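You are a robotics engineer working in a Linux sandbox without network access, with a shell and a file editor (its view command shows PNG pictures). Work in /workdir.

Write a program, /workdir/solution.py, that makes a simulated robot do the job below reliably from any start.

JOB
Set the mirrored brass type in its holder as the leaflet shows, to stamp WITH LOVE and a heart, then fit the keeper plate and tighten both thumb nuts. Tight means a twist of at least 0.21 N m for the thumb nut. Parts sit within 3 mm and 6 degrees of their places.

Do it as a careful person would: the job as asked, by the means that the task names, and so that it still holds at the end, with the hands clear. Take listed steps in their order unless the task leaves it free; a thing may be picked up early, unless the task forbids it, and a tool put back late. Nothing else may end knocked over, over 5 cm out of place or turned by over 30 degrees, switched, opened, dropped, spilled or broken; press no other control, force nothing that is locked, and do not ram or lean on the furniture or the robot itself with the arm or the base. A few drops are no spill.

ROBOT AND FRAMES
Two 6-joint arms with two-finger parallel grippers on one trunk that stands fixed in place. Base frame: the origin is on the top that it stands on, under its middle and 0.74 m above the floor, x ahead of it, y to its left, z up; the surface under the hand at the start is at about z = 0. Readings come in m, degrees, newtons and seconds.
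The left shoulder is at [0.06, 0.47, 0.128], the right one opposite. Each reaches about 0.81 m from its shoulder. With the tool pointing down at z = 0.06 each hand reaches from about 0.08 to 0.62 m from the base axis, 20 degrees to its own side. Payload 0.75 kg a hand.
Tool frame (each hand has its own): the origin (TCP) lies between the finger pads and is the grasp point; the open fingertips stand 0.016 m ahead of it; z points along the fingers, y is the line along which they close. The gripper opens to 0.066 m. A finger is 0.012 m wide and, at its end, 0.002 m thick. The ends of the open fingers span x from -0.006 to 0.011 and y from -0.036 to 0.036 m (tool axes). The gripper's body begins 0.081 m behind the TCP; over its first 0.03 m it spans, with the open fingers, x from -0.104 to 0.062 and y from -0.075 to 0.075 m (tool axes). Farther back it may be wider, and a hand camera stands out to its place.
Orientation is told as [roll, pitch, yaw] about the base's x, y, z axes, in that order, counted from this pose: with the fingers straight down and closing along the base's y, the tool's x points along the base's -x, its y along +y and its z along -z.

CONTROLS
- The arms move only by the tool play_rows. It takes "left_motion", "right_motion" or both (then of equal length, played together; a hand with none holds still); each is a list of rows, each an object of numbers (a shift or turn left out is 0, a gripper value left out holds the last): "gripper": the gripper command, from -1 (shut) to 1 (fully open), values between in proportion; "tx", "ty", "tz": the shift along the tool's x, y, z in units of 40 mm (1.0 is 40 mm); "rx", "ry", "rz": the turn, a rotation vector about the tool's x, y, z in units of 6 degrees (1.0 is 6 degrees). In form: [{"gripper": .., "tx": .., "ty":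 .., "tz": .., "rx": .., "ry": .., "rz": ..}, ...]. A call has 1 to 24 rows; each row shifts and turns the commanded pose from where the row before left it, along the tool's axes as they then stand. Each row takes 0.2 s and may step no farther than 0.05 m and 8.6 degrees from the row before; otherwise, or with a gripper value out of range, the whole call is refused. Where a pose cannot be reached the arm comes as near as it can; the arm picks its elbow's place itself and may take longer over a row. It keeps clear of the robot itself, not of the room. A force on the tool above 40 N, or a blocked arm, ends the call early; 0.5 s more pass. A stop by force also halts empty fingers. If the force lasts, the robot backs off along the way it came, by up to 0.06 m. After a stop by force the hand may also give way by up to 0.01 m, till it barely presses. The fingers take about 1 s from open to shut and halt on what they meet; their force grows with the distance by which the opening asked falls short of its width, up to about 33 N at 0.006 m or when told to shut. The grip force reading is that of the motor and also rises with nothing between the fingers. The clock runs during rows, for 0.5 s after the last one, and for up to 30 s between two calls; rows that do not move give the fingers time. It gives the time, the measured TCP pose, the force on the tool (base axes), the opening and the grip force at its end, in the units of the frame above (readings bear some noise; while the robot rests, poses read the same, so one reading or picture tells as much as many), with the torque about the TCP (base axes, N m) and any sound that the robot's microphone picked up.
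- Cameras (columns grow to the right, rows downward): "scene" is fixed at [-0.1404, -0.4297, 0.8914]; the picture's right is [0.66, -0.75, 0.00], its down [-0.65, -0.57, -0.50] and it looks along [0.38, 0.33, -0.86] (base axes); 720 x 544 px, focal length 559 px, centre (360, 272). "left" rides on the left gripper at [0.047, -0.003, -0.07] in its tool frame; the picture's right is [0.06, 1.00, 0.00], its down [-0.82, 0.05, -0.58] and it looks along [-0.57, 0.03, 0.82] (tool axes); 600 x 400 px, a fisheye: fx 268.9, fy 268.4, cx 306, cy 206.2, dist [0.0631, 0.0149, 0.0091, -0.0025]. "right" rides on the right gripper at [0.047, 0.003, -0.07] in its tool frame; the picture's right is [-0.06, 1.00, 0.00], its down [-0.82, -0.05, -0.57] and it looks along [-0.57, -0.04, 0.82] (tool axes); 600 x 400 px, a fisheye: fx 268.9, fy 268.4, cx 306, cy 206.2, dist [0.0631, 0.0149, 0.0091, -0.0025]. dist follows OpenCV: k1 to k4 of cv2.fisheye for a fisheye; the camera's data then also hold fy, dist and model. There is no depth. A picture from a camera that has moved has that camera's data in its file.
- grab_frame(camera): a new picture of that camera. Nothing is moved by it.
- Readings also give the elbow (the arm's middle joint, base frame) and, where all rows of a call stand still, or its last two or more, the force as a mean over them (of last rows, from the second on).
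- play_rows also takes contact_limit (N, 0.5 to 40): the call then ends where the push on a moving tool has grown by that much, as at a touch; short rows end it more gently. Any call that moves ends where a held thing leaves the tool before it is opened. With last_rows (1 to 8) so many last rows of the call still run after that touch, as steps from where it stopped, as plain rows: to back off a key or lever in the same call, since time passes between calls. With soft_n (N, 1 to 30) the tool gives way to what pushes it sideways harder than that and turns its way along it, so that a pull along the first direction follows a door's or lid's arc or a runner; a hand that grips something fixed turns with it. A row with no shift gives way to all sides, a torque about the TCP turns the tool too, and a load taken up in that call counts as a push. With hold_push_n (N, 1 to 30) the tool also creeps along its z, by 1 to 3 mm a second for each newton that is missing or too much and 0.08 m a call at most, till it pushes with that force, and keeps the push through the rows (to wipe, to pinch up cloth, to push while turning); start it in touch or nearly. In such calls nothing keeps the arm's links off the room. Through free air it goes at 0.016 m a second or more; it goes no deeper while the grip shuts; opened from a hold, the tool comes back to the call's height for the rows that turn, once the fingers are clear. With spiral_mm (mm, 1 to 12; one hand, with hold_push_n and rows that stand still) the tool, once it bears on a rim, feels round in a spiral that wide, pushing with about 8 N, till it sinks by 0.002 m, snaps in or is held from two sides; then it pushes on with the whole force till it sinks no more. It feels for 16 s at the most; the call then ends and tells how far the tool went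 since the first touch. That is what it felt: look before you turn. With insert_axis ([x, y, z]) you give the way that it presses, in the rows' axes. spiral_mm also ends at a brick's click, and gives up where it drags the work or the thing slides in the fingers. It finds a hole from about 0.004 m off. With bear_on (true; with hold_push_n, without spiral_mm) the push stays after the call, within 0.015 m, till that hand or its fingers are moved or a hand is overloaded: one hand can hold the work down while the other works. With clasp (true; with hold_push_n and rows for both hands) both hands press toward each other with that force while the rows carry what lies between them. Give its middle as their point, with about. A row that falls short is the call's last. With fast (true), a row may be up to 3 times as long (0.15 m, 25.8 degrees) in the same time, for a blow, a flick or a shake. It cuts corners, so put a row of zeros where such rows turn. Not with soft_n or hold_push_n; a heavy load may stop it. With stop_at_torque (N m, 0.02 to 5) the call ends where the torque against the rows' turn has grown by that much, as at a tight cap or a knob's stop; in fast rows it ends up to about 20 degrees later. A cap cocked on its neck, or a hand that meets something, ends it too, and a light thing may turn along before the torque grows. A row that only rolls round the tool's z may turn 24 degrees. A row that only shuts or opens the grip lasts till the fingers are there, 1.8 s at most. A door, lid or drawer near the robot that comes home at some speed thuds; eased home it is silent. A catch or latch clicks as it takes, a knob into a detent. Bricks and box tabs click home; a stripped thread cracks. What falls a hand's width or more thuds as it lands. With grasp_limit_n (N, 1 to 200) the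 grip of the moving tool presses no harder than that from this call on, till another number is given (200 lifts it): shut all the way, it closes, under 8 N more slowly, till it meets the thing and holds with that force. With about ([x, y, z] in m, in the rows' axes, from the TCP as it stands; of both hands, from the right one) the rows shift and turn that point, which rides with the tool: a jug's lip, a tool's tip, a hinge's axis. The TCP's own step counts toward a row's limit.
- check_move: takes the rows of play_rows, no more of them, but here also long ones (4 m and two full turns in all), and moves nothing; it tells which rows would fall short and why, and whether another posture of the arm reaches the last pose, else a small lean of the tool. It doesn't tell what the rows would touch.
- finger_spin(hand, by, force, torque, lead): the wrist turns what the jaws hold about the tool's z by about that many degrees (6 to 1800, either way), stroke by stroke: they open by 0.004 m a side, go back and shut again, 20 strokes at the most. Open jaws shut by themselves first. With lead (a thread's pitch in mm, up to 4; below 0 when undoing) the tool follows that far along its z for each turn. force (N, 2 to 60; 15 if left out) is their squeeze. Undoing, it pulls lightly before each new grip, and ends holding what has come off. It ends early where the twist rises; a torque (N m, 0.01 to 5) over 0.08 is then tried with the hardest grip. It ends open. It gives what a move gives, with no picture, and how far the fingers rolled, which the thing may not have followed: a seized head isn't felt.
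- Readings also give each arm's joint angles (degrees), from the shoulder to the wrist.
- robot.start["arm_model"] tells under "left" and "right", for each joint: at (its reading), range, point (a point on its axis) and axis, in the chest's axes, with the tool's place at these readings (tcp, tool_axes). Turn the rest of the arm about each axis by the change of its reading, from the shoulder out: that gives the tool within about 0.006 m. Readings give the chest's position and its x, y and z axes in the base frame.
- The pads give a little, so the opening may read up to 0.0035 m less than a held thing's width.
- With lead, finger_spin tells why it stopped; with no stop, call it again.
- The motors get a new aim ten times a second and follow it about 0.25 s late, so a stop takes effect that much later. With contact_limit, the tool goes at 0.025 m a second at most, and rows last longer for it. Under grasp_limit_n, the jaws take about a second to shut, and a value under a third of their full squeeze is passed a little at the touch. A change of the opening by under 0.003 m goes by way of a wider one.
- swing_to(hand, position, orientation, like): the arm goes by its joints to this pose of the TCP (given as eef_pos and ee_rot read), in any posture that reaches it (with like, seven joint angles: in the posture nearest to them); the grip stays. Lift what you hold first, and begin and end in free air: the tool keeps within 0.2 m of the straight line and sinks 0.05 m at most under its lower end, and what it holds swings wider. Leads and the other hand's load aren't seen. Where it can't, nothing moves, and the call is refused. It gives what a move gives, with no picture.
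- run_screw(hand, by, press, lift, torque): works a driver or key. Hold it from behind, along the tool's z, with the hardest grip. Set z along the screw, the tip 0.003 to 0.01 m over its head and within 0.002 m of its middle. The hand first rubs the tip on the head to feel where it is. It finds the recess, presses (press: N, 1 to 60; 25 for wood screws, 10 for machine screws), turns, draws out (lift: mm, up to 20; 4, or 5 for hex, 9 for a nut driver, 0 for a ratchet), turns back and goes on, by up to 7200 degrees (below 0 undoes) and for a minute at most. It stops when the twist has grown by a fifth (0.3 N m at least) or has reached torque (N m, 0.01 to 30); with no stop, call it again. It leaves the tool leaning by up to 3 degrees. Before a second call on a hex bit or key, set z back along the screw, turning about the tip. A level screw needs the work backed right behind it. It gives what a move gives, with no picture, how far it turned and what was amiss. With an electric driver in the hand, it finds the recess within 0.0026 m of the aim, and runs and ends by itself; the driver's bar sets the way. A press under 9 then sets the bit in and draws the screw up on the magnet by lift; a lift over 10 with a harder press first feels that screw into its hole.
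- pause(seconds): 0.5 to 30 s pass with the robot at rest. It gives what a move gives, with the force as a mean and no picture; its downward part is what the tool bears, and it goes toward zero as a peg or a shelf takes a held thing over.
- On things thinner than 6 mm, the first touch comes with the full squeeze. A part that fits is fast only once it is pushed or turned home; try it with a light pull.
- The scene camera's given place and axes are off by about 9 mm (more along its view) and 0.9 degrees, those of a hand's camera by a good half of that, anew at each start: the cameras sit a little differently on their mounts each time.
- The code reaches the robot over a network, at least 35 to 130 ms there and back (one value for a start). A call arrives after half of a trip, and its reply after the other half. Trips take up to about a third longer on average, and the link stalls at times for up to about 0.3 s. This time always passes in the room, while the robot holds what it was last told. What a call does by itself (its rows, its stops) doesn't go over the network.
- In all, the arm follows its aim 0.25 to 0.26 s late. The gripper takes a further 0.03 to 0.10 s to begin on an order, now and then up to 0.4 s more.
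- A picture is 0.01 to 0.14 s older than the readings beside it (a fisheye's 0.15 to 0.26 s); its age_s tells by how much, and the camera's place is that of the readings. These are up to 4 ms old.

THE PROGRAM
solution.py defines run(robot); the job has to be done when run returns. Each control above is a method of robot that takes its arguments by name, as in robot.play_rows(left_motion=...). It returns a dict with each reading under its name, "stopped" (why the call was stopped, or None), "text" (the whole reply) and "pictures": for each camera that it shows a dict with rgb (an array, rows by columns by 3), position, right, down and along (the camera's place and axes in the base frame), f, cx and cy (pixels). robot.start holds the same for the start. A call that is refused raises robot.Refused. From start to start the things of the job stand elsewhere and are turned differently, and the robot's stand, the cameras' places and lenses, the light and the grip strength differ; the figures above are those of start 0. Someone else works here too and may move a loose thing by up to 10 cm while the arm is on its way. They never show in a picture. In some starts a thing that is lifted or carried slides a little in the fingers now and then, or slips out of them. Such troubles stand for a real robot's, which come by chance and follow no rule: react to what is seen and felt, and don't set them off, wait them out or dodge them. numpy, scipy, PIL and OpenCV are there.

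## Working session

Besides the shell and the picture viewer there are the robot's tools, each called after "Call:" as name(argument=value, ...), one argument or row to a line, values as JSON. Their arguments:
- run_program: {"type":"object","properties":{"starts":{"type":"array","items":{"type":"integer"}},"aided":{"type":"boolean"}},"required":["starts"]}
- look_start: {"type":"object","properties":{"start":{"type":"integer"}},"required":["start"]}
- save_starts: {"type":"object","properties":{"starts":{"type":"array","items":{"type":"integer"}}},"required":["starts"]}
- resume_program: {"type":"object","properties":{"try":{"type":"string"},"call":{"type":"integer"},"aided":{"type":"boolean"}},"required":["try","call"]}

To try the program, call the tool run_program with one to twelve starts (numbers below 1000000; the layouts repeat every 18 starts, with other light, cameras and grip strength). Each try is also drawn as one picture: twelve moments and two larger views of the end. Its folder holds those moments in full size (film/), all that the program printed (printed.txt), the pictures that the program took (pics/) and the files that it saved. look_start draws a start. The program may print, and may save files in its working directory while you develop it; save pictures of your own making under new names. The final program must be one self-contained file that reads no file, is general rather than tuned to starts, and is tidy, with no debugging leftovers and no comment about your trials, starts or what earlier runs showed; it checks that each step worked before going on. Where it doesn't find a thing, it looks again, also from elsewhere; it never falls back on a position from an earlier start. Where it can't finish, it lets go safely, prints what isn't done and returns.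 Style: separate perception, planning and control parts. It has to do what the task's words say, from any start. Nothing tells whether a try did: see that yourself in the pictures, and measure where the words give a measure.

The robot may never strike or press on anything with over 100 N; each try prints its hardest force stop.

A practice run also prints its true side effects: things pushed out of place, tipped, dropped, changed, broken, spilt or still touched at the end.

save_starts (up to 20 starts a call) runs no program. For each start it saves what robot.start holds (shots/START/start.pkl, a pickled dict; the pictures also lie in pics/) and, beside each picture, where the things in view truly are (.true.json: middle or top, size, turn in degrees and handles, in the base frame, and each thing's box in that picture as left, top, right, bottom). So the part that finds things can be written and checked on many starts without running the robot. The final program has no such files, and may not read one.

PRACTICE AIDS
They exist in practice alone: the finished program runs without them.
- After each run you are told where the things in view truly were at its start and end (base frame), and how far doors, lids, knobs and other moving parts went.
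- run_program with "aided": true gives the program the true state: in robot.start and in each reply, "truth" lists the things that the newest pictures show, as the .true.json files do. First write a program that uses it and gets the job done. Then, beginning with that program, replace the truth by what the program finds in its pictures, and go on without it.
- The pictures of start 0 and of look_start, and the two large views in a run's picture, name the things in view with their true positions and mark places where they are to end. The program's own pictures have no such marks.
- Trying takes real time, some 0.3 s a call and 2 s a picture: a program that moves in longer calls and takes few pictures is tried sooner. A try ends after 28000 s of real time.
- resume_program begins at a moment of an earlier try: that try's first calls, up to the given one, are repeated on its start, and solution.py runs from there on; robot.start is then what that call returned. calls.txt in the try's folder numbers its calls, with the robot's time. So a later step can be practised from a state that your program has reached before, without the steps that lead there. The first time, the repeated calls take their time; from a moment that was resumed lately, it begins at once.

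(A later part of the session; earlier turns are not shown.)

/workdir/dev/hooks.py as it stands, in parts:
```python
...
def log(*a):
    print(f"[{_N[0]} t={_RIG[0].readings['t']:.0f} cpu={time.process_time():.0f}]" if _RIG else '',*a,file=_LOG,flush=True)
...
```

Call:
run_program(
  starts=[18,19,20,21,24,27,30,33],
)

```text
start 18: the program ran to its end; ended at 1765 s after 781 calls; force stops 0; side effects: none; picture: runs/018_start18/film.png
truly, at the start (base frame, m): steel type holder middle [0.237, -0.061, 0.027], turned -104.0 degrees; letter w type block middle [0.203, 0.108, 0.025], turned 180.0 degrees; letter i type block middle [0.437, -0.322, 0.025], turned -43.0 degrees; letter t type block middle [0.157, -0.349, 0.017], turned 71.0 degrees; letter h type block middle [0.152, -0.262, 0.017], turned -146.0 degrees; blank type block middle [0.34, 0.264, 0.021], turned 135.0 degrees; letter l type block middle [0.428, -0.071, 0.025], turned -99.0 degrees; letter o type block middle [0.387, 0.039, 0.025], turned 15.0 degrees; letter v type block middle [0.416, -0.291, 0.025], turned -92.0 degrees; letter e type block middle [0.236, -0.262, 0.025], turned -105.0 degrees; heart type block middle [0.19, 0.315, 0.017], turned 110.0 degrees; black keeper plate middle [0.34, -0.04, 0.023], turned -90.0 degrees; thumb nut middle [0.4, 0.244, 0.015], turned 180.0 degrees; thumb nut middle [0.398, -0.253, 0.015], turned -21.0 degrees; letter s type block middle [0.35, 0.16, 0.025], turned -90.0 degrees; letter n type block middle [0.295, 0.16, 0.025], turned -90.0 degrees
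truly, at the end (base frame, m): steel type holder middle [0.239, -0.065, 0.027], turned -104.0 degrees; letter w type block middle [0.223, -0.127, 0.039], turned -104.0 degrees; letter i type block middle [0.226, -0.114, 0.039], turned 76.0 degrees; letter t type block middle [0.229, -0.1, 0.039], turned -104.0 degrees; letter h type block middle [0.233, -0.087, 0.039], turned -104.0 degrees; blank type block middle [0.236, -0.073, 0.035], turned -104.0 degrees; letter l type block middle [0.24, -0.059, 0.039], turned -104.0 degrees; letter o type block middle [0.243, -0.046, 0.039], turned -104.0 degrees; letter v type block middle [0.246, -0.032, 0.039], turned -104.0 degrees; letter e type block middle [0.25, -0.019, 0.039], turned -104.0 degrees; heart type block middle [0.253, -0.005, 0.039], turned -104.0 degrees; black keeper plate middle [0.237, -0.066, 0.032], turned -104.0 degrees; thumb nut middle [0.266, 0.044, 0.041], turned 105.0 degrees; thumb nut middle [0.212, -0.173, 0.041], turned -24.0 degrees; letter a type block middle [0.24, 0.19, 0.025], turned -90.0 degrees; letter n type block middle [0.295, 0.16, 0.025], turned -90.0 degrees
Setback: the nut is not on its stud
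Setback: the nut does not go onto the stud
Setback: the nut is not on its stud
Setback: the nut is not where it was
Setback: the nut is not where it was
Setback: the nut is not where it was
Setback: the nut is not where it was
Setback: the nut is not where it was
END ['tighten a nut', 'tighten a nut']

start 19: the program ran to its end; ended at 1332 s after 728 calls; force stops 0; side effects: none; picture: runs/018_start19/film.png
truly, at the start (base frame, m): steel type holder middle [0.152, -0.018, 0.024], turned 72.0 degrees; letter w type block middle [0.166, 0.195, 0.017], turned 163.0 degrees; letter i type block middle [0.294, -0.067, 0.025], turned 29.0 degrees; letter t type block middle [0.245, -0.347, 0.017], turned 135.0 degrees; letter h type block middle [0.292, -0.001, 0.025], turned 149.0 degrees; blank type block middle [0.405, 0.094, 0.021], turned -153.0 degrees; letter l type block middle [0.32, -0.236, 0.025], turned -4.0 degrees; letter o type block middle [0.239, 0.368, 0.017], turned 124.0 degrees; letter v type block middle [0.173, -0.344, 0.017], turned -11.0 degrees; letter e type block middle [0.255, 0.003, 0.025], turned -83.0 degrees; heart type block middle [0.267, 0.314, 0.025], turned 78.0 degrees; black keeper plate middle [0.34, 0.01, 0.023], turned -90.0 degrees; thumb nut middle [0.45, 0.015, 0.009], turned 94.0 degrees; thumb nut middle [0.255, 0.098, 0.015], turned 25.0 degrees; type board middle [0.32, 0.01, 0.01], turned -90.0 degrees; letter n type block middle [0.295, 0.21, 0.025], turned -90.0 degrees
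truly, at the end (base frame, m): steel type holder middle [0.144, -0.021, 0.023], turned 75.0 degrees; letter w type block middle [0.126, -0.083, 0.034], turned -105.0 degrees; letter i type block middle [0.129, -0.069, 0.034], turned -105.0 degrees; letter t type block middle [0.133, -0.056, 0.034], turned -105.0 degrees; letter h type block middle [0.137, -0.042, 0.035], turned 75.0 degrees; blank type block middle [0.141, -0.029, 0.031], turned 75.0 degrees; letter l type block middle [0.144, -0.015, 0.035], turned -105.0 degrees; letter o type block middle [0.148, -0.001, 0.035], turned 75.0 degrees; letter v type block middle [0.152, 0.014, 0.036], turned -105.0 degrees; letter e type block middle [0.156, 0.027, 0.036], turned -105.0 degrees; heart type block middle [0.16, 0.042, 0.036], turned -105.0 degrees; black keeper plate middle [0.142, -0.019, 0.029], turned -105.0 degrees; thumb nut middle [0.172, 0.087, 0.04], turned 4.0 degrees; thumb nut middle [0.26, 0.105, 0.015], turned 7.0 degrees; letter a type block middle [0.24, 0.24, 0.025], turned -90.0 degrees; letter n type block middle [0.295, 0.21, 0.025], turned -90.0 degrees
Setback: the I has slipped out
Setback: the nut is not on its stud
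Setback: the holder is not where it was
Setback: the holder is not to be seen
Setback: the holder is not where it was
Setback: the holder is not to be seen
Setback: the holder is not where it was
Setback: the holder is not to be seen
Setback: the holder is not where it was
Setback: the holder is not to be seen
Setback: the holder is not where it was
Setback: the holder is not to be seen
Setback: the left arm was stopped: stopped in row 8 (left hand): the held thing left the tool; the commanded pose is now the measured one
Setback: the nut has slipped out
Setback: the holder is not where it was
Setback: the holder is not to be seen
END ['tighten a nut', 'tighten a nut']

start 20: the program ran to its end; ended at 860 s after 428 calls; force stops 0; side effects: none; picture: runs/018_start20/film.png
truly, at the start (base frame, m): steel type holder middle [0.204, 0.052, 0.027], turned -90.0 degrees; letter w type block middle [0.094, 0.346, 0.017], turned -170.0 degrees; letter i type block middle [0.123, -0.263, 0.007], turned -173.0 degrees; letter t type block middle [0.368, -0.129, 0.025], turned -109.0 degrees; letter h type block middle [0.129, 0.05, 0.007], turned 26.0 degrees; blank type block middle [0.262, 0.345, 0.021], turned 152.0 degrees; letter l type block middle [0.143, -0.195, 0.017], turned -97.0 degrees; letter o type block middle [0.117, 0.109, 0.017], turned 36.0 degrees; letter v type block middle [0.248, -0.28, 0.007], turned -69.0 degrees; letter e type block middle [0.203, -0.248, 0.025], turned -134.0 degrees; heart type block middle [0.154, 0.229, 0.025], turned 0.0 degrees; black keeper plate middle [0.292, 0.052, 0.023], turned -90.0 degrees; thumb nut middle [0.329, 0.358, 0.015], turned -118.0 degrees; thumb nut middle [0.384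, -0.054, 0.015], turned -55.0 degrees; letter s type block middle [0.301, 0.252, 0.025], turned -90.0 degrees; letter n type block middle [0.246, 0.252, 0.025], turned -90.0 degrees
truly, at the end (base frame, m): steel type holder middle [0.204, 0.052, 0.027], turned -90.0 degrees; letter w type block middle [0.204, -0.013, 0.039], turned -90.0 degrees; letter i type block middle [0.205, 0.001, 0.039], turned -90.0 degrees; letter t type block middle [0.204, 0.017, 0.039], turned -90.0 degrees; letter h type block middle [0.125, 0.03, 0.007], turned -60.0 degrees; blank type block middle [0.262, 0.345, 0.021], turned 152.0 degrees; letter l type block middle [0.143, -0.195, 0.017], turned -97.0 degrees; letter o type block middle [0.117, 0.109, 0.017], turned 36.0 degrees; letter v type block middle [0.126, -0.074, 0.017], turned -61.0 degrees; letter e type block middle [0.203, -0.248, 0.025], turned -134.0 degrees; heart type block middle [0.154, 0.229, 0.025], turned 0.0 degrees; black keeper plate middle [0.292, 0.052, 0.023], turned -90.0 degrees; thumb nut middle [0.329, 0.358, 0.015], turned -118.0 degrees; thumb nut middle [0.384, -0.054, 0.015], turned -55.0 degrees; letter a type block middle [0.19, 0.282, 0.025], turned -90.0 degrees; letter n type block middle [0.246, 0.252, 0.025], turned -90.0 degrees
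Setback: the block could not be reached
Setback: the block is not where it was
Setback: the block is not where it was
Setback: the block is not where it was
Setback: the block is not where it was
Setback: the block is not where it was
Setback: the block is not where it was
Setback: the block is not where it was
Setback: the block is not where it was
Setback: the block is not where it was
Setback: the block is not where it was
Setback: the block is not where it was
Setback: the block is not where it was
Setback: the block is not where it was
Setback: the block is not where it was
Setback: the block is not where it was
Setback: the block is not where it was
Setback: the block is not where it was
Setback: the block is not where it was
Setback: the block is not where it was
Setback: the block is not where it was
Setback: the block is not where it was
Setback: the block is not where it was
Setback: the block is not where it was
Setback: the block is not where it was
Setback: the block is not where it was
END ['set H', 'set blank', 'set L', 'set O', 'set V', 'set E', 'set heart', 'fit the keeper', 'tighten a nut', 'tighten a nut']

start 21: the program ran to its end; ended at 1342 s after 599 calls; force stops 0; side effects: none; picture: runs/018_start21/film.png
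truly, at the start (base frame, m): steel type holder middle [0.202, 0.01, 0.027], turned -90.0 degrees; letter w type block middle [0.351, -0.019, 0.025], turned 17.0 degrees; letter i type block middle [0.114, -0.021, 0.017], turned 14.0 degrees; letter t type block middle [0.377, -0.2, 0.025], turned 20.0 degrees; letter h type block middle [0.317, -0.191, 0.025], turned 115.0 degrees; blank type block middle [0.094, 0.198, 0.013], turned 97.0 degrees; letter l type block middle [0.289, -0.34, 0.007], turned 116.0 degrees; letter o type block middle [0.392, 0.351, 0.017], turned 115.0 degrees; letter v type block middle [0.377, -0.253, 0.025], turned -66.0 degrees; letter e type block middle [0.347, -0.088, 0.025], turned 140.0 degrees; heart type block middle [0.112, 0.276, 0.007], turned -155.0 degrees; black keeper plate middle [0.29, 0.01, 0.023], turned -90.0 degrees; thumb nut middle [0.397, 0.051, 0.011], turned 172.0 degrees; thumb nut middle [0.369, 0.135, 0.015], turned -73.0 degrees; type board middle [0.27, 0.01, 0.01], turned -90.0 degrees; type leaflet middle [0.554, 0.008, 0.133], turned -89.0 degrees
truly, at the end (base frame, m): steel type holder middle [0.218, 0.0, 0.027], turned -97.0 degrees; letter w type block middle [0.211, -0.064, 0.039], turned -96.0 degrees; letter i type block middle [0.212, -0.05, 0.039], turned 84.0 degrees; letter t type block middle [0.214, -0.036, 0.039], turned -96.0 degrees; letter h type block middle [0.216, -0.022, 0.039], turned 84.0 degrees; blank type block middle [0.217, -0.008, 0.035], turned 84.0 degrees; letter l type block middle [0.219, 0.006, 0.039], turned -97.0 degrees; letter o type block middle [0.22, 0.02, 0.039], turned 83.0 degrees; letter v type block middle [0.222, 0.035, 0.039], turned -97.0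 degrees; letter e type block middle [0.224, 0.049, 0.039], turned -97.0 degrees; heart type block middle [0.226, 0.064, 0.039], turned -97.0 degrees; black keeper plate middle [0.219, 0.0, 0.032], turned -97.0 degrees; thumb nut middle [0.231, 0.111, 0.041], turned -156.0 degrees; thumb nut middle [0.369, 0.135, 0.015], turned -73.0 degrees; letter a type block middle [0.19, 0.24, 0.025], turned -90.0 degrees; letter n type block middle [0.245, 0.21, 0.025], turned -90.0 degrees
Setback: the block could not be reached
Setback: the block could not be reached
Setback: the nut is not on its stud
Setback: the nut is not where it was
Setback: the nut is not where it was
Setback: the nut is not where it was
Setback: the nut is not where it was
Setback: the nut is not where it was
Setback: the nut is not where it was
Setback: the nut is not where it was
Setback: the nut is not where it was
Setback: the nut is not where it was
Setback: the nut is not where it was
Setback: the nut is not where it was
Setback: the nut is not where it was
Setback: the nut is not where it was
Setback: the nut is not where it was
Setback: the nut is not where it was
Setback: the nut is not where it was
Setback: the nut is not where it was
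Setback: the nut is not where it was
Setback: the nut is not where it was
Setback: the nut is not where it was
Setback: the nut is not where it was
Setback: the nut is not where it was
Setback: the nut is not where it was
END ['tighten a nut', 'tighten a nut']

start 24: the program ran to its end; ended at 1672 s after 769 calls; force stops 0; side effects: none; picture: runs/018_start24/film.png
truly, at the start (base frame, m): steel type holder middle [0.202, -0.04, 0.027], turned -90.0 degrees; letter w type block middle [0.22, 0.303, 0.009], turned -15.0 degrees; letter i type block middle [0.353, -0.159, 0.025], turned -133.0 degrees; letter t type block middle [0.413, -0.245, 0.007], turned 157.0 degrees; letter h type block middle [0.342, -0.266, 0.025], turned -75.0 degrees; blank type block middle [0.198, 0.296, 0.007], turned -97.0 degrees; letter l type block middle [0.002, -0.141, 0.017], turned 41.0 degrees; letter o type block middle [0.079, 0.234, 0.017], turned 75.0 degrees; letter v type block middle [0.124, -0.356, 0.007], turned -169.0 degrees; letter e type block middle [0.104, -0.086, 0.017], turned -110.0 degrees; heart type block middle [0.344, 0.25, 0.025], turned -78.0 degrees; black keeper plate middle [0.29, -0.04, 0.023], turned -90.0 degrees; thumb nut middle [0.102, 0.138, 0.007], turned -153.0 degrees; thumb nut middle [0.268, -0.413, 0.007], turned 113.0 degrees; type board middle [0.27, -0.04, 0.01], turned -90.0 degrees; letter s type block middle [0.3, 0.16, 0.025], turned -90.0 degrees
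truly, at the end (base frame, m): steel type holder middle [0.2, -0.034, 0.027], turned -87.0 degrees; letter w type block middle [0.203, -0.097, 0.039], turned -87.0 degrees; letter i type block middle [0.203, -0.082, 0.039], turned -86.0 degrees; letter t type block middle [0.202, -0.068, 0.039], turned -86.0 degrees; letter h type block middle [0.201, -0.054, 0.039], turned -87.0 degrees; blank type block middle [0.201, -0.04, 0.035], turned -87.0 degrees; letter l type block middle [0.2, -0.026, 0.039], turned -87.0 degrees; letter o type block middle [0.199, -0.012, 0.039], turned 93.0 degrees; letter v type block middle [0.198, 0.002, 0.039], turned -87.0 degrees; letter e type block middle [0.198, 0.016, 0.039], turned -87.0 degrees; heart type block middle [0.197, 0.031, 0.039], turned -87.0 degrees; black keeper plate middle [0.2, -0.033, 0.032], turned -87.0 degrees; thumb nut middle [0.195, 0.078, 0.041], turned -151.0 degrees; thumb nut middle [0.206, -0.145, 0.041], turned 131.0 degrees; letter a type block middle [0.19, 0.19, 0.025], turned -90.0 degrees; letter n type block middle [0.245, 0.16, 0.025], turned -90.0 degrees
Setback: the right arm fell short
Setback: the right arm fell short
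Setback: the right arm fell short
Setback: the nut is not on its stud
Setback: the nut is not on its stud
END ['tighten a nut', 'tighten a nut']

start 27: the program ran to its end; ended at 1569 s after 740 calls; force stops 0; side effects: none; picture: runs/018_start27/film.png
truly, at the start (base frame, m): steel type holder middle [0.202, 0.06, 0.027], turned -90.0 degrees; letter w type block middle [0.384, 0.115, 0.025], turned -97.0 degrees; letter i type block middle [0.388, 0.068, 0.025], turned -83.0 degrees; letter t type block middle [0.232, -0.189, 0.025], turned 159.0 degrees; letter h type block middle [0.424, 0.045, 0.009], turned 105.0 degrees; blank type block middle [0.335, 0.049, 0.021], turned -86.0 degrees; letter l type block middle [0.117, -0.196, 0.009], turned 89.0 degrees; letter o type block middle [0.209, 0.419, 0.017], turned 63.0 degrees; letter v type block middle [0.207, -0.288, 0.017], turned -77.0 degrees; letter e type block middle [0.116, 0.054, 0.017], turned 89.0 degrees; heart type block middle [0.367, 0.399, 0.017], turned 68.0 degrees; black keeper plate middle [0.29, 0.06, 0.023], turned -90.0 degrees; thumb nut middle [0.075, 0.247, 0.007], turned 102.0 degrees; thumb nut middle [0.356, -0.025, 0.015], turned 113.0 degrees; letter s type block middle [0.3, 0.26, 0.025], turned -90.0 degrees; letter n type block middle [0.245, 0.26, 0.025], turned -90.0 degrees
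truly, at the end (base frame, m): steel type holder middle [0.197, 0.059, 0.027], turned -89.0 degrees; letter w type block middle [0.198, -0.006, 0.039], turned -89.0 degrees; letter i type block middle [0.198, 0.009, 0.039], turned -89.0 degrees; letter t type block middle [0.198, 0.023, 0.039], turned -89.0 degrees; letter h type block middle [0.197, 0.037, 0.039], turned 91.0 degrees; blank type block middle [0.197, 0.051, 0.035], turned -89.0 degrees; letter l type block middle [0.197, 0.065, 0.039], turned -90.0 degrees; letter o type block middle [0.197, 0.079, 0.039], turned -89.0 degrees; letter v type block middle [0.197, 0.094, 0.039], turned -89.0 degrees; letter e type block middle [0.197, 0.108, 0.039], turned -89.0 degrees; heart type block middle [0.196, 0.123, 0.039], turned -89.0 degrees; black keeper plate middle [0.197, 0.06, 0.032], turned -89.0 degrees; thumb nut middle [0.196, 0.171, 0.041], turned 121.0 degrees; thumb nut middle [0.198, -0.053, 0.041], turned 133.0 degrees; letter a type block middle [0.19, 0.29, 0.025], turned -90.0 degrees; letter n type block middle [0.245, 0.26, 0.025], turned -90.0 degrees
Setback: the nut is not on its stud
Setback: the holder is not where it was
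Setback: the nut is not on its stud
END ['tighten a nut', 'tighten a nut']

start 30: the program ran to its end; ended at 1638 s after 743 calls; force stops 0; side effects: none; picture: runs/018_start30/film.png
truly, at the start (base frame, m): steel type holder middle [0.252, -0.04, 0.027], turned -90.0 degrees; letter w type block middle [0.381, 0.246, 0.025], turned 77.0 degrees; letter i type block middle [0.423, -0.271, 0.025], turned 161.0 degrees; letter t type block middle [0.401, 0.02, 0.025], turned -108.0 degrees; letter h type block middle [0.282, -0.381, 0.017], turned 71.0 degrees; blank type block middle [0.345, 0.316, 0.013], turned 92.0 degrees; letter l type block middle [0.172, -0.225, 0.007], turned -46.0 degrees; letter o type block middle [0.435, -0.037, 0.025], turned 117.0 degrees; letter v type block middle [0.154, -0.085, 0.017], turned -176.0 degrees; letter e type block middle [0.413, -0.12, 0.025], turned -34.0 degrees; heart type block middle [0.465, 0.115, 0.017], turned -162.0 degrees; black keeper plate middle [0.34, -0.04, 0.023], turned -90.0 degrees; thumb nut middle [0.118, 0.261, 0.007], turned 111.0 degrees; thumb nut middle [0.293, -0.214, 0.015], turned -87.0 degrees; letter s type block middle [0.35, 0.16, 0.025], turned -90.0 degrees; letter n type block middle [0.295, 0.16, 0.025], turned -90.0 degrees
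truly, at the end (base frame, m): steel type holder middle [0.251, -0.038, 0.027], turned -89.0 degrees; letter w type block middle [0.251, -0.103, 0.039], turned -90.0 degrees; letter i type block middle [0.251, -0.089, 0.039], turned -90.0 degrees; letter t type block middle [0.251, -0.075, 0.039], turned -90.0 degrees; letter h type block middle [0.25, -0.061, 0.039], turned 90.0 degrees; blank type block middle [0.25, -0.047, 0.035], turned 90.0 degrees; letter l type block middle [0.25, -0.033, 0.039], turned -89.0 degrees; letter o type block middle [0.25, -0.019, 0.039], turned -89.0 degrees; letter v type block middle [0.25, -0.005, 0.039], turned -90.0 degrees; letter e type block middle [0.25, 0.009, 0.039], turned -89.0 degrees; heart type block middle [0.25, 0.023, 0.039], turned -90.0 degrees; black keeper plate middle [0.25, -0.04, 0.032], turned -89.0 degrees; thumb nut middle [0.25, 0.074, 0.041], turned 70.0 degrees; thumb nut middle [0.252, -0.15, 0.041], turned -82.0 degrees; letter a type block middle [0.24, 0.19, 0.025], turned -90.0 degrees; letter n type block middle [0.295, 0.16, 0.025], turned -90.0 degrees
Setback: the nut is not on its stud
Setback: the nut is not where it was
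Setback: the nut is not where it was
Setback: the nut is not where it was
Setback: the nut is not where it was
Setback: the nut is not where it was
END ['tighten a nut']

start 33: the program ran to its end; ended at 1852 s after 1074 calls; force stops 0; side effects: none; picture: runs/018_start33/film.png
truly, at the start (base frame, m): steel type holder middle [0.162, -0.099, 0.019], turned 88.0 degrees; letter w type block middle [0.234, 0.233, 0.025], turned -115.0 degrees; letter i type block middle [0.27, -0.093, 0.025], turned -63.0 degrees; letter t type block middle [0.465, -0.175, 0.007], turned -174.0 degrees; letter h type block middle [0.347, -0.33, 0.015], turned 13.0 degrees; blank type block middle [0.47, 0.056, 0.007], turned 31.0 degrees; letter l type block middle [0.426, -0.122, 0.025], turned 134.0 degrees; letter o type block middle [0.467, -0.02, 0.007], turned 139.0 degrees; letter v type block middle [0.258, -0.134, 0.025], turned 30.0 degrees; letter e type block middle [0.396, -0.002, 0.025], turned -154.0 degrees; heart type block middle [0.334, 0.312, 0.017], turned -167.0 degrees; black keeper plate middle [0.343, -0.039, 0.023], turned -90.0 degrees; thumb nut middle [0.417, 0.197, 0.015], turned -171.0 degrees; thumb nut middle [0.255, -0.031, 0.015], turned -134.0 degrees; letter s type block middle [0.352, 0.161, 0.025], turned -89.0 degrees; letter n type block middle [0.297, 0.16, 0.025], turned -89.0 degrees
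truly, at the end (base frame, m): steel type holder middle [0.16, -0.093, 0.019], turned 89.0 degrees; letter w type block middle [0.159, -0.158, 0.031], turned -91.0 degrees; letter i type block middle [0.159, -0.144, 0.031], turned -91.0 degrees; letter t type block middle [0.16, -0.13, 0.031], turned -91.0 degrees; letter h type block middle [0.16, -0.116, 0.031], turned 88.0 degrees; blank type block middle [0.16, -0.101, 0.027], turned 89.0 degrees; letter l type block middle [0.161, -0.087, 0.031], turned -91.0 degrees; letter o type block middle [0.161, -0.073, 0.031], turned -91.0 degrees; letter v type block middle [0.161, -0.059, 0.031], turned -91.0 degrees; letter e type block middle [0.161, -0.045, 0.031], turned -91.0 degrees; heart type block middle [0.161, -0.029, 0.031], turned -91.0 degrees; black keeper plate middle [0.161, -0.095, 0.025], turned -91.0 degrees; thumb nut middle [0.162, 0.019, 0.033], turned -33.0 degrees; thumb nut middle [0.264, -0.085, 0.015], turned -139.0 degrees; letter a type block middle [0.241, 0.19, 0.025], turned -89.0 degrees; letter n type block middle [0.297, 0.16, 0.025], turned -89.0 degrees
Setback: the nut is not on its stud
Setback: the holder is not where it was
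Setback: the nut is not between the fingers
Setback: the nut does not go onto the stud
Setback: the nut does not go onto the stud
Setback: the nut does not go onto the stud
Setback: the nut does not go onto the stud
Setback: the nut does not go onto the stud
Setback: the nut does not go onto the stud
Setback: the nut does not go onto the stud
Setback: the nut does not go onto the stud
Setback: the nut does not go onto the stud
Setback: the nut does not go onto the stud
Setback: the nut does not go onto the stud
Setback: the nut does not go onto the stud
Setback: the nut does not go onto the stud
Setback: the nut does not go onto the stud
Setback: the nut does not go onto the stud
Setback: the nut does not go onto the stud
Setback: the nut does not go onto the stud
Setback: the right arm was stopped: stopped in row 7 (right hand): the held thing left the tool; the commanded pose is now the measured one
Setback: the nut has slipped out
Setback: the nut does not go onto the stud
Setback: the right arm was stopped: stopped in row 8 (right hand): the held thing left the tool; the commanded pose is now the measured one
Setback: the nut has slipped out
Setback: the nut does not go onto the stud
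END ['tighten a nut', 'tighten a nut']
```

```bash
cd /workdir; cat > dev/lg.sh <<'E'
#!/bin/sh
# lg.sh run pattern [from] [to]: compact log lines
sed -e 's/ cpu=[0-9]*//' -e "s/finger_spin {'hand': '\(.\)[a-z]*', 'by': \([-0-9]*\)[.0-9]*, 'torque': \([.0-9]*\), [^}]*}/SPIN \1 \2 \3/" -e 's/ *fingers rolled//' -e 's/ \/ stopped.*//' -e 's/\([0-9]\.[0-9][0-9]\)[0-9]*/\1/g' -e 's/  */ /g' /workdir/runs/$1/log.txt | awk -v a=${3:-0} -v b=${4:-99999} '{n=substr($1,2)+0} n>=a&&n<=b' | grep -E "$2" | cut -c1-${W:-200}
E
chmod +x dev/lg.sh; dev/lg.sh 018_start21 'SPIN|spun| nut |SETB' | head -48; echo; dev/lg.sh 018_start30 'SPIN|spun| nut \(?[0-9]|SETB' | head -70
```

```text
[224 t=382] SETBACK the block could not be reached
[238 t=409] SETBACK the block could not be reached
[306 t=524] approach nut nut True False [-1.56 -1.93 3.24 -0.42 9.99 0.07]
[308 t=526] approach nut nut True True [-4.65 0.24 2.89 2.17 25.47 -0.15]
[310 t=530] pick nut left ease 1.00 open 43 lean 6 err [ 0.38 0.42 -0.58 -0.16 0.25 -0.13]
[316 t=541] put nut [120. 120. 0.] [ 0.48 0.14 0.06 0.1 -0.17 -0.13]
[320 t=547] approach nut nut True True [ 0.63 0.05 -0. 0. 0. 170.24]
[322 t=551] pick nut left ease 1.00 open 43 lean 0 err [-0.72 -1.07 -0.47 0.03 -0.13 0.18]
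[330 t=590] SPIN l 360 0.3 None |: 360.0 / strokes: 4
[333 t=593] nut 0.96 [ 0.54 -1.42 3.49]
[335 t=624] SPIN l 360 0.3 None |: 360.0 / strokes: 4
[335 t=624] spun [ 3.45 0.51 3.8 0.12 0.49 -0.56] 0.03
[338 t=627] nut 0.92 [ 0.53 -1.36 2.6 ]
[340 t=658] SPIN l 360 0.3 None |: 360.0 / strokes: 4
[340 t=658] spun [ 2.94 0.38 2.32 0.26 0.39 -0.27] 0.04
[343 t=661] nut 0.94 [ 0.56 -1.09 2.03]
[345 t=692] SPIN l 360 0.3 None |: 360.0 / strokes: 4
[345 t=692] spun [ 1.21 1.15 3.07 0.1 0.1 -1.45] 0.04
[348 t=695] nut 0.96 [ 1. -1.1 1.1]
[350 t=726] SPIN l 360 0.3 None |: 360.0 / strokes: 4
[350 t=726] spun [ 2.67 0.17 2.72 -0.13 0.73 -0.15] 0.03
[353 t=729] nut 0.98 [ 0.95 -1.15 -0.18]
[355 t=760] SPIN l 360 0.3 None |: 360.0 / strokes: 4
[355 t=760] spun [ 2.47 0.37 2.07 0.33 0.08 -0.45] 0.04
[358 t=763] nut 0.96 [ 0.87 -0.96 -0.8 ]
[360 t=810] SPIN l 360 0.3 STOP the twist at the wrist rose to the torque asked for |: 181.0 / strokes: 5
[360 t=810] spun [ 2.51 1.4 4.71 -0.17 0.97 19.54] 0.06
[363 t=813] nut 0.92 [ 1.88 -2.13 -0.39]
[365 t=872] SPIN l 360 0.3 STOP the grip shut on nothing |: 71.0 / strokes: 2
[365 t=872] spun [ 0.8 0.69 10.53 -0.28 -0.08 -35.27] 0.0
[368 t=876] nut 0.25 [1.03 0.11 6.76]
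[368 t=876] SETBACK the nut is not on its stud
[378 t=895] SETBACK the nut is not where it was
[388 t=916] SETBACK the nut is not where it was
[398 t=936] SETBACK the nut is not where it was
[408 t=956] SETBACK the nut is not where it was
[418 t=975] SETBACK the nut is not where it was
[428 t=994] SETBACK the nut is not where it was
[438 t=1012] SETBACK the nut is not where it was
[448 t=1032] SETBACK the nut is not where it was
[458 t=1050] SETBACK the nut is not where it was
[468 t=1071] SETBACK the nut is not where it was
[478 t=1093] SETBACK the nut is not where it was
[488 t=1116] SETBACK the nut is not where it was
[498 t=1136] SETBACK the nut is not where it was
[508 t=1155] SETBACK the nut is not where it was
[518 t=1174] SETBACK the nut is not where it was
[528 t=1193] SETBACK the nut is not where it was

[302 t=524] SPIN r 360 0.3 None |: 360.0 / strokes: 5
[305 t=528] nut 0.79 [-0.42 0.88 6.63]
[307 t=559] SPIN r 360 0.3 None |: 360.0 / strokes: 4
[307 t=559] spun [-0.35 0.53 1.02 0.48 0.79 -0.68] 0.04
[310 t=561] nut 0.81 [0.05 1.08 4.94]
[312 t=591] SPIN r 360 0.3 None |: 360.0 / strokes: 4
[312 t=591] spun [ 0.49 0.7 0.83 0.35 0.77 -1.98] 0.04
[315 t=593] nut 0.79 [-0.59 1.21 4.25]
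[317 t=623] SPIN r 360 0.3 None |: 360.0 / strokes: 4
[317 t=623] spun [-0.82 0.4 -0.27 0.49 0.6 -1.69] 0.04
[320 t=626] nut 0.79 [-0.37 1.46 2.8 ]
[322 t=656] SPIN r 360 0.3 None |: 360.0 / strokes: 4
[322 t=656] spun [-0.01 0.19 1.28 0.4 0.36 -0.7 ] 0.04
[325 t=658] nut 0.75 [-0.38 1.3 2.14]
[327 t=689] SPIN r 360 0.3 None |: 360.0 / strokes: 4
[327 t=689] spun [ 0.72 0. 0.84 0.73 0.71 -1.8 ] 0.04
[330 t=691] nut 0.83 [-0.23 1.07 0.85]
[332 t=718] SPIN r 360 0.3 STOP the twist at the wrist rose to the torque asked for |: 107.0 / strokes: 3
[332 t=718] spun [ 1.54 -1.44 5.59 1.69 0.12 127.7 ] 0.06
[335 t=722] nut 0.79 [-0.32 0.86 0.99]
[337 t=746] SPIN r 360 0.3 STOP the twist at the wrist rose to the torque asked for |: 77.0 / strokes: 3
[337 t=746] spun [ 0.66 -1.13 4.02 1.53 0.09 114.19] 0.06
[352 t=804] SPIN l 360 0.3 None |: 360.0 / strokes: 4
[355 t=806] nut 0.83 [-0.24 -0.4 4.1 ]
[357 t=844] SPIN l 360 0.3 None |: 360.0 / strokes: 4
[357 t=844] spun [ 1.7 0.21 3.71 0.51 0.7 -0.63] 0.05
[360 t=846] nut 0.88 [-0.35 -0.44 3.13]
[362 t=877] SPIN l 360 0.3 None |: 360.0 / strokes: 4
[362 t=877] spun [ 1.86 0.46 1.24 0.46 0.72 -0.62] 0.04
[365 t=879] nut 0.9 [-0.1 -0.77 2.62]
[367 t=922] SPIN l 360 0.3 None |: 360.0 / strokes: 4
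[367 t=922] spun [ 1. 0.27 -1.2 0.37 0.39 2.79] 0.06
[370 t=925] nut 0.9 [ 0.04 -0.53 1.69]
[372 t=961] SPIN l 360 0.3 None |: 360.0 / strokes: 5
[372 t=961] spun [ 0.21 -0.61 2.74 1. 0.53 119.49] 0.03
[375 t=966] nut 0.92 [-0.17 -0.48 0.76]
[377 t=1028] SPIN l 360 0.3 STOP the grip shut on nothing |: 330.0 / strokes: 3
[377 t=1028] spun [ -2.54 2.83 -6.26 0.38 0.02 -21.99] 0.00
[380 t=1031] nut 0.92 [-0.15 0.06 0.44]
[382 t=1074] SPIN l 360 0.3 STOP the twist at the wrist rose to the torque asked for |: 246.0 / strokes: 4
[382 t=1074] spun [-0.42 -2.98 -0.07 0.54 1.06 17.27] 0.06
[385 t=1077] nut 0.12 [ 0.12 0.06 -0.33]
[385 t=1077] SETBACK the nut is not on its stud
[444 t=1166] SETBACK the nut is not where it was
[504 t=1260] SETBACK the nut is not where it was
[565 t=1359] SETBACK the nut is not where it was
[625 t=1452] SETBACK the nut is not where it was
[685 t=1548] SETBACK the nut is not where it was
```

```bash
cd /workdir; wc -l src/*.py; ls runs | tail -12; ls dev
```

```text
   181 src/a_geometry.py
   219 src/b_models.py
   238 src/c_vision.py
   147 src/d_calibrate.py
   313 src/e_things.py
   214 src/f_world.py
   323 src/g_plan.py
   140 src/m_control.py
   307 src/n_skills.py
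   160 src/p_job.py
  2242 total
014_start8
015_start8
016_start8
017_start8
018_start18
018_start19
018_start20
018_start21
018_start24
018_start27
018_start30
018_start33
ba0.py
ba1.py
base0.py
base1.py
build.sh
env.py
fing.pkl
fing0.py
fing1.py
fit0.py
hooks.py
kin1.py
lay.py
lg.sh
m_a.py
m_b.py
m_collect.py
m_servo.py
m_servo2.py
mont.py
mv.py
mv2.py
mv3.py
p1.py
poses.pkl
resume.txt
t1.py
t2.py
t3.py
t4.py
t5.py
t6.py
t7.py
t8.py
t9.py
v1.py
v10.py
v2.py
v2b.py
v2c.py
v2d.py
v3.py
v4.py
v5.py
v6.py
v7.py
v8.py
v9.py
vis0.py
w1.py
w2.py
w3.py
w4.py
```

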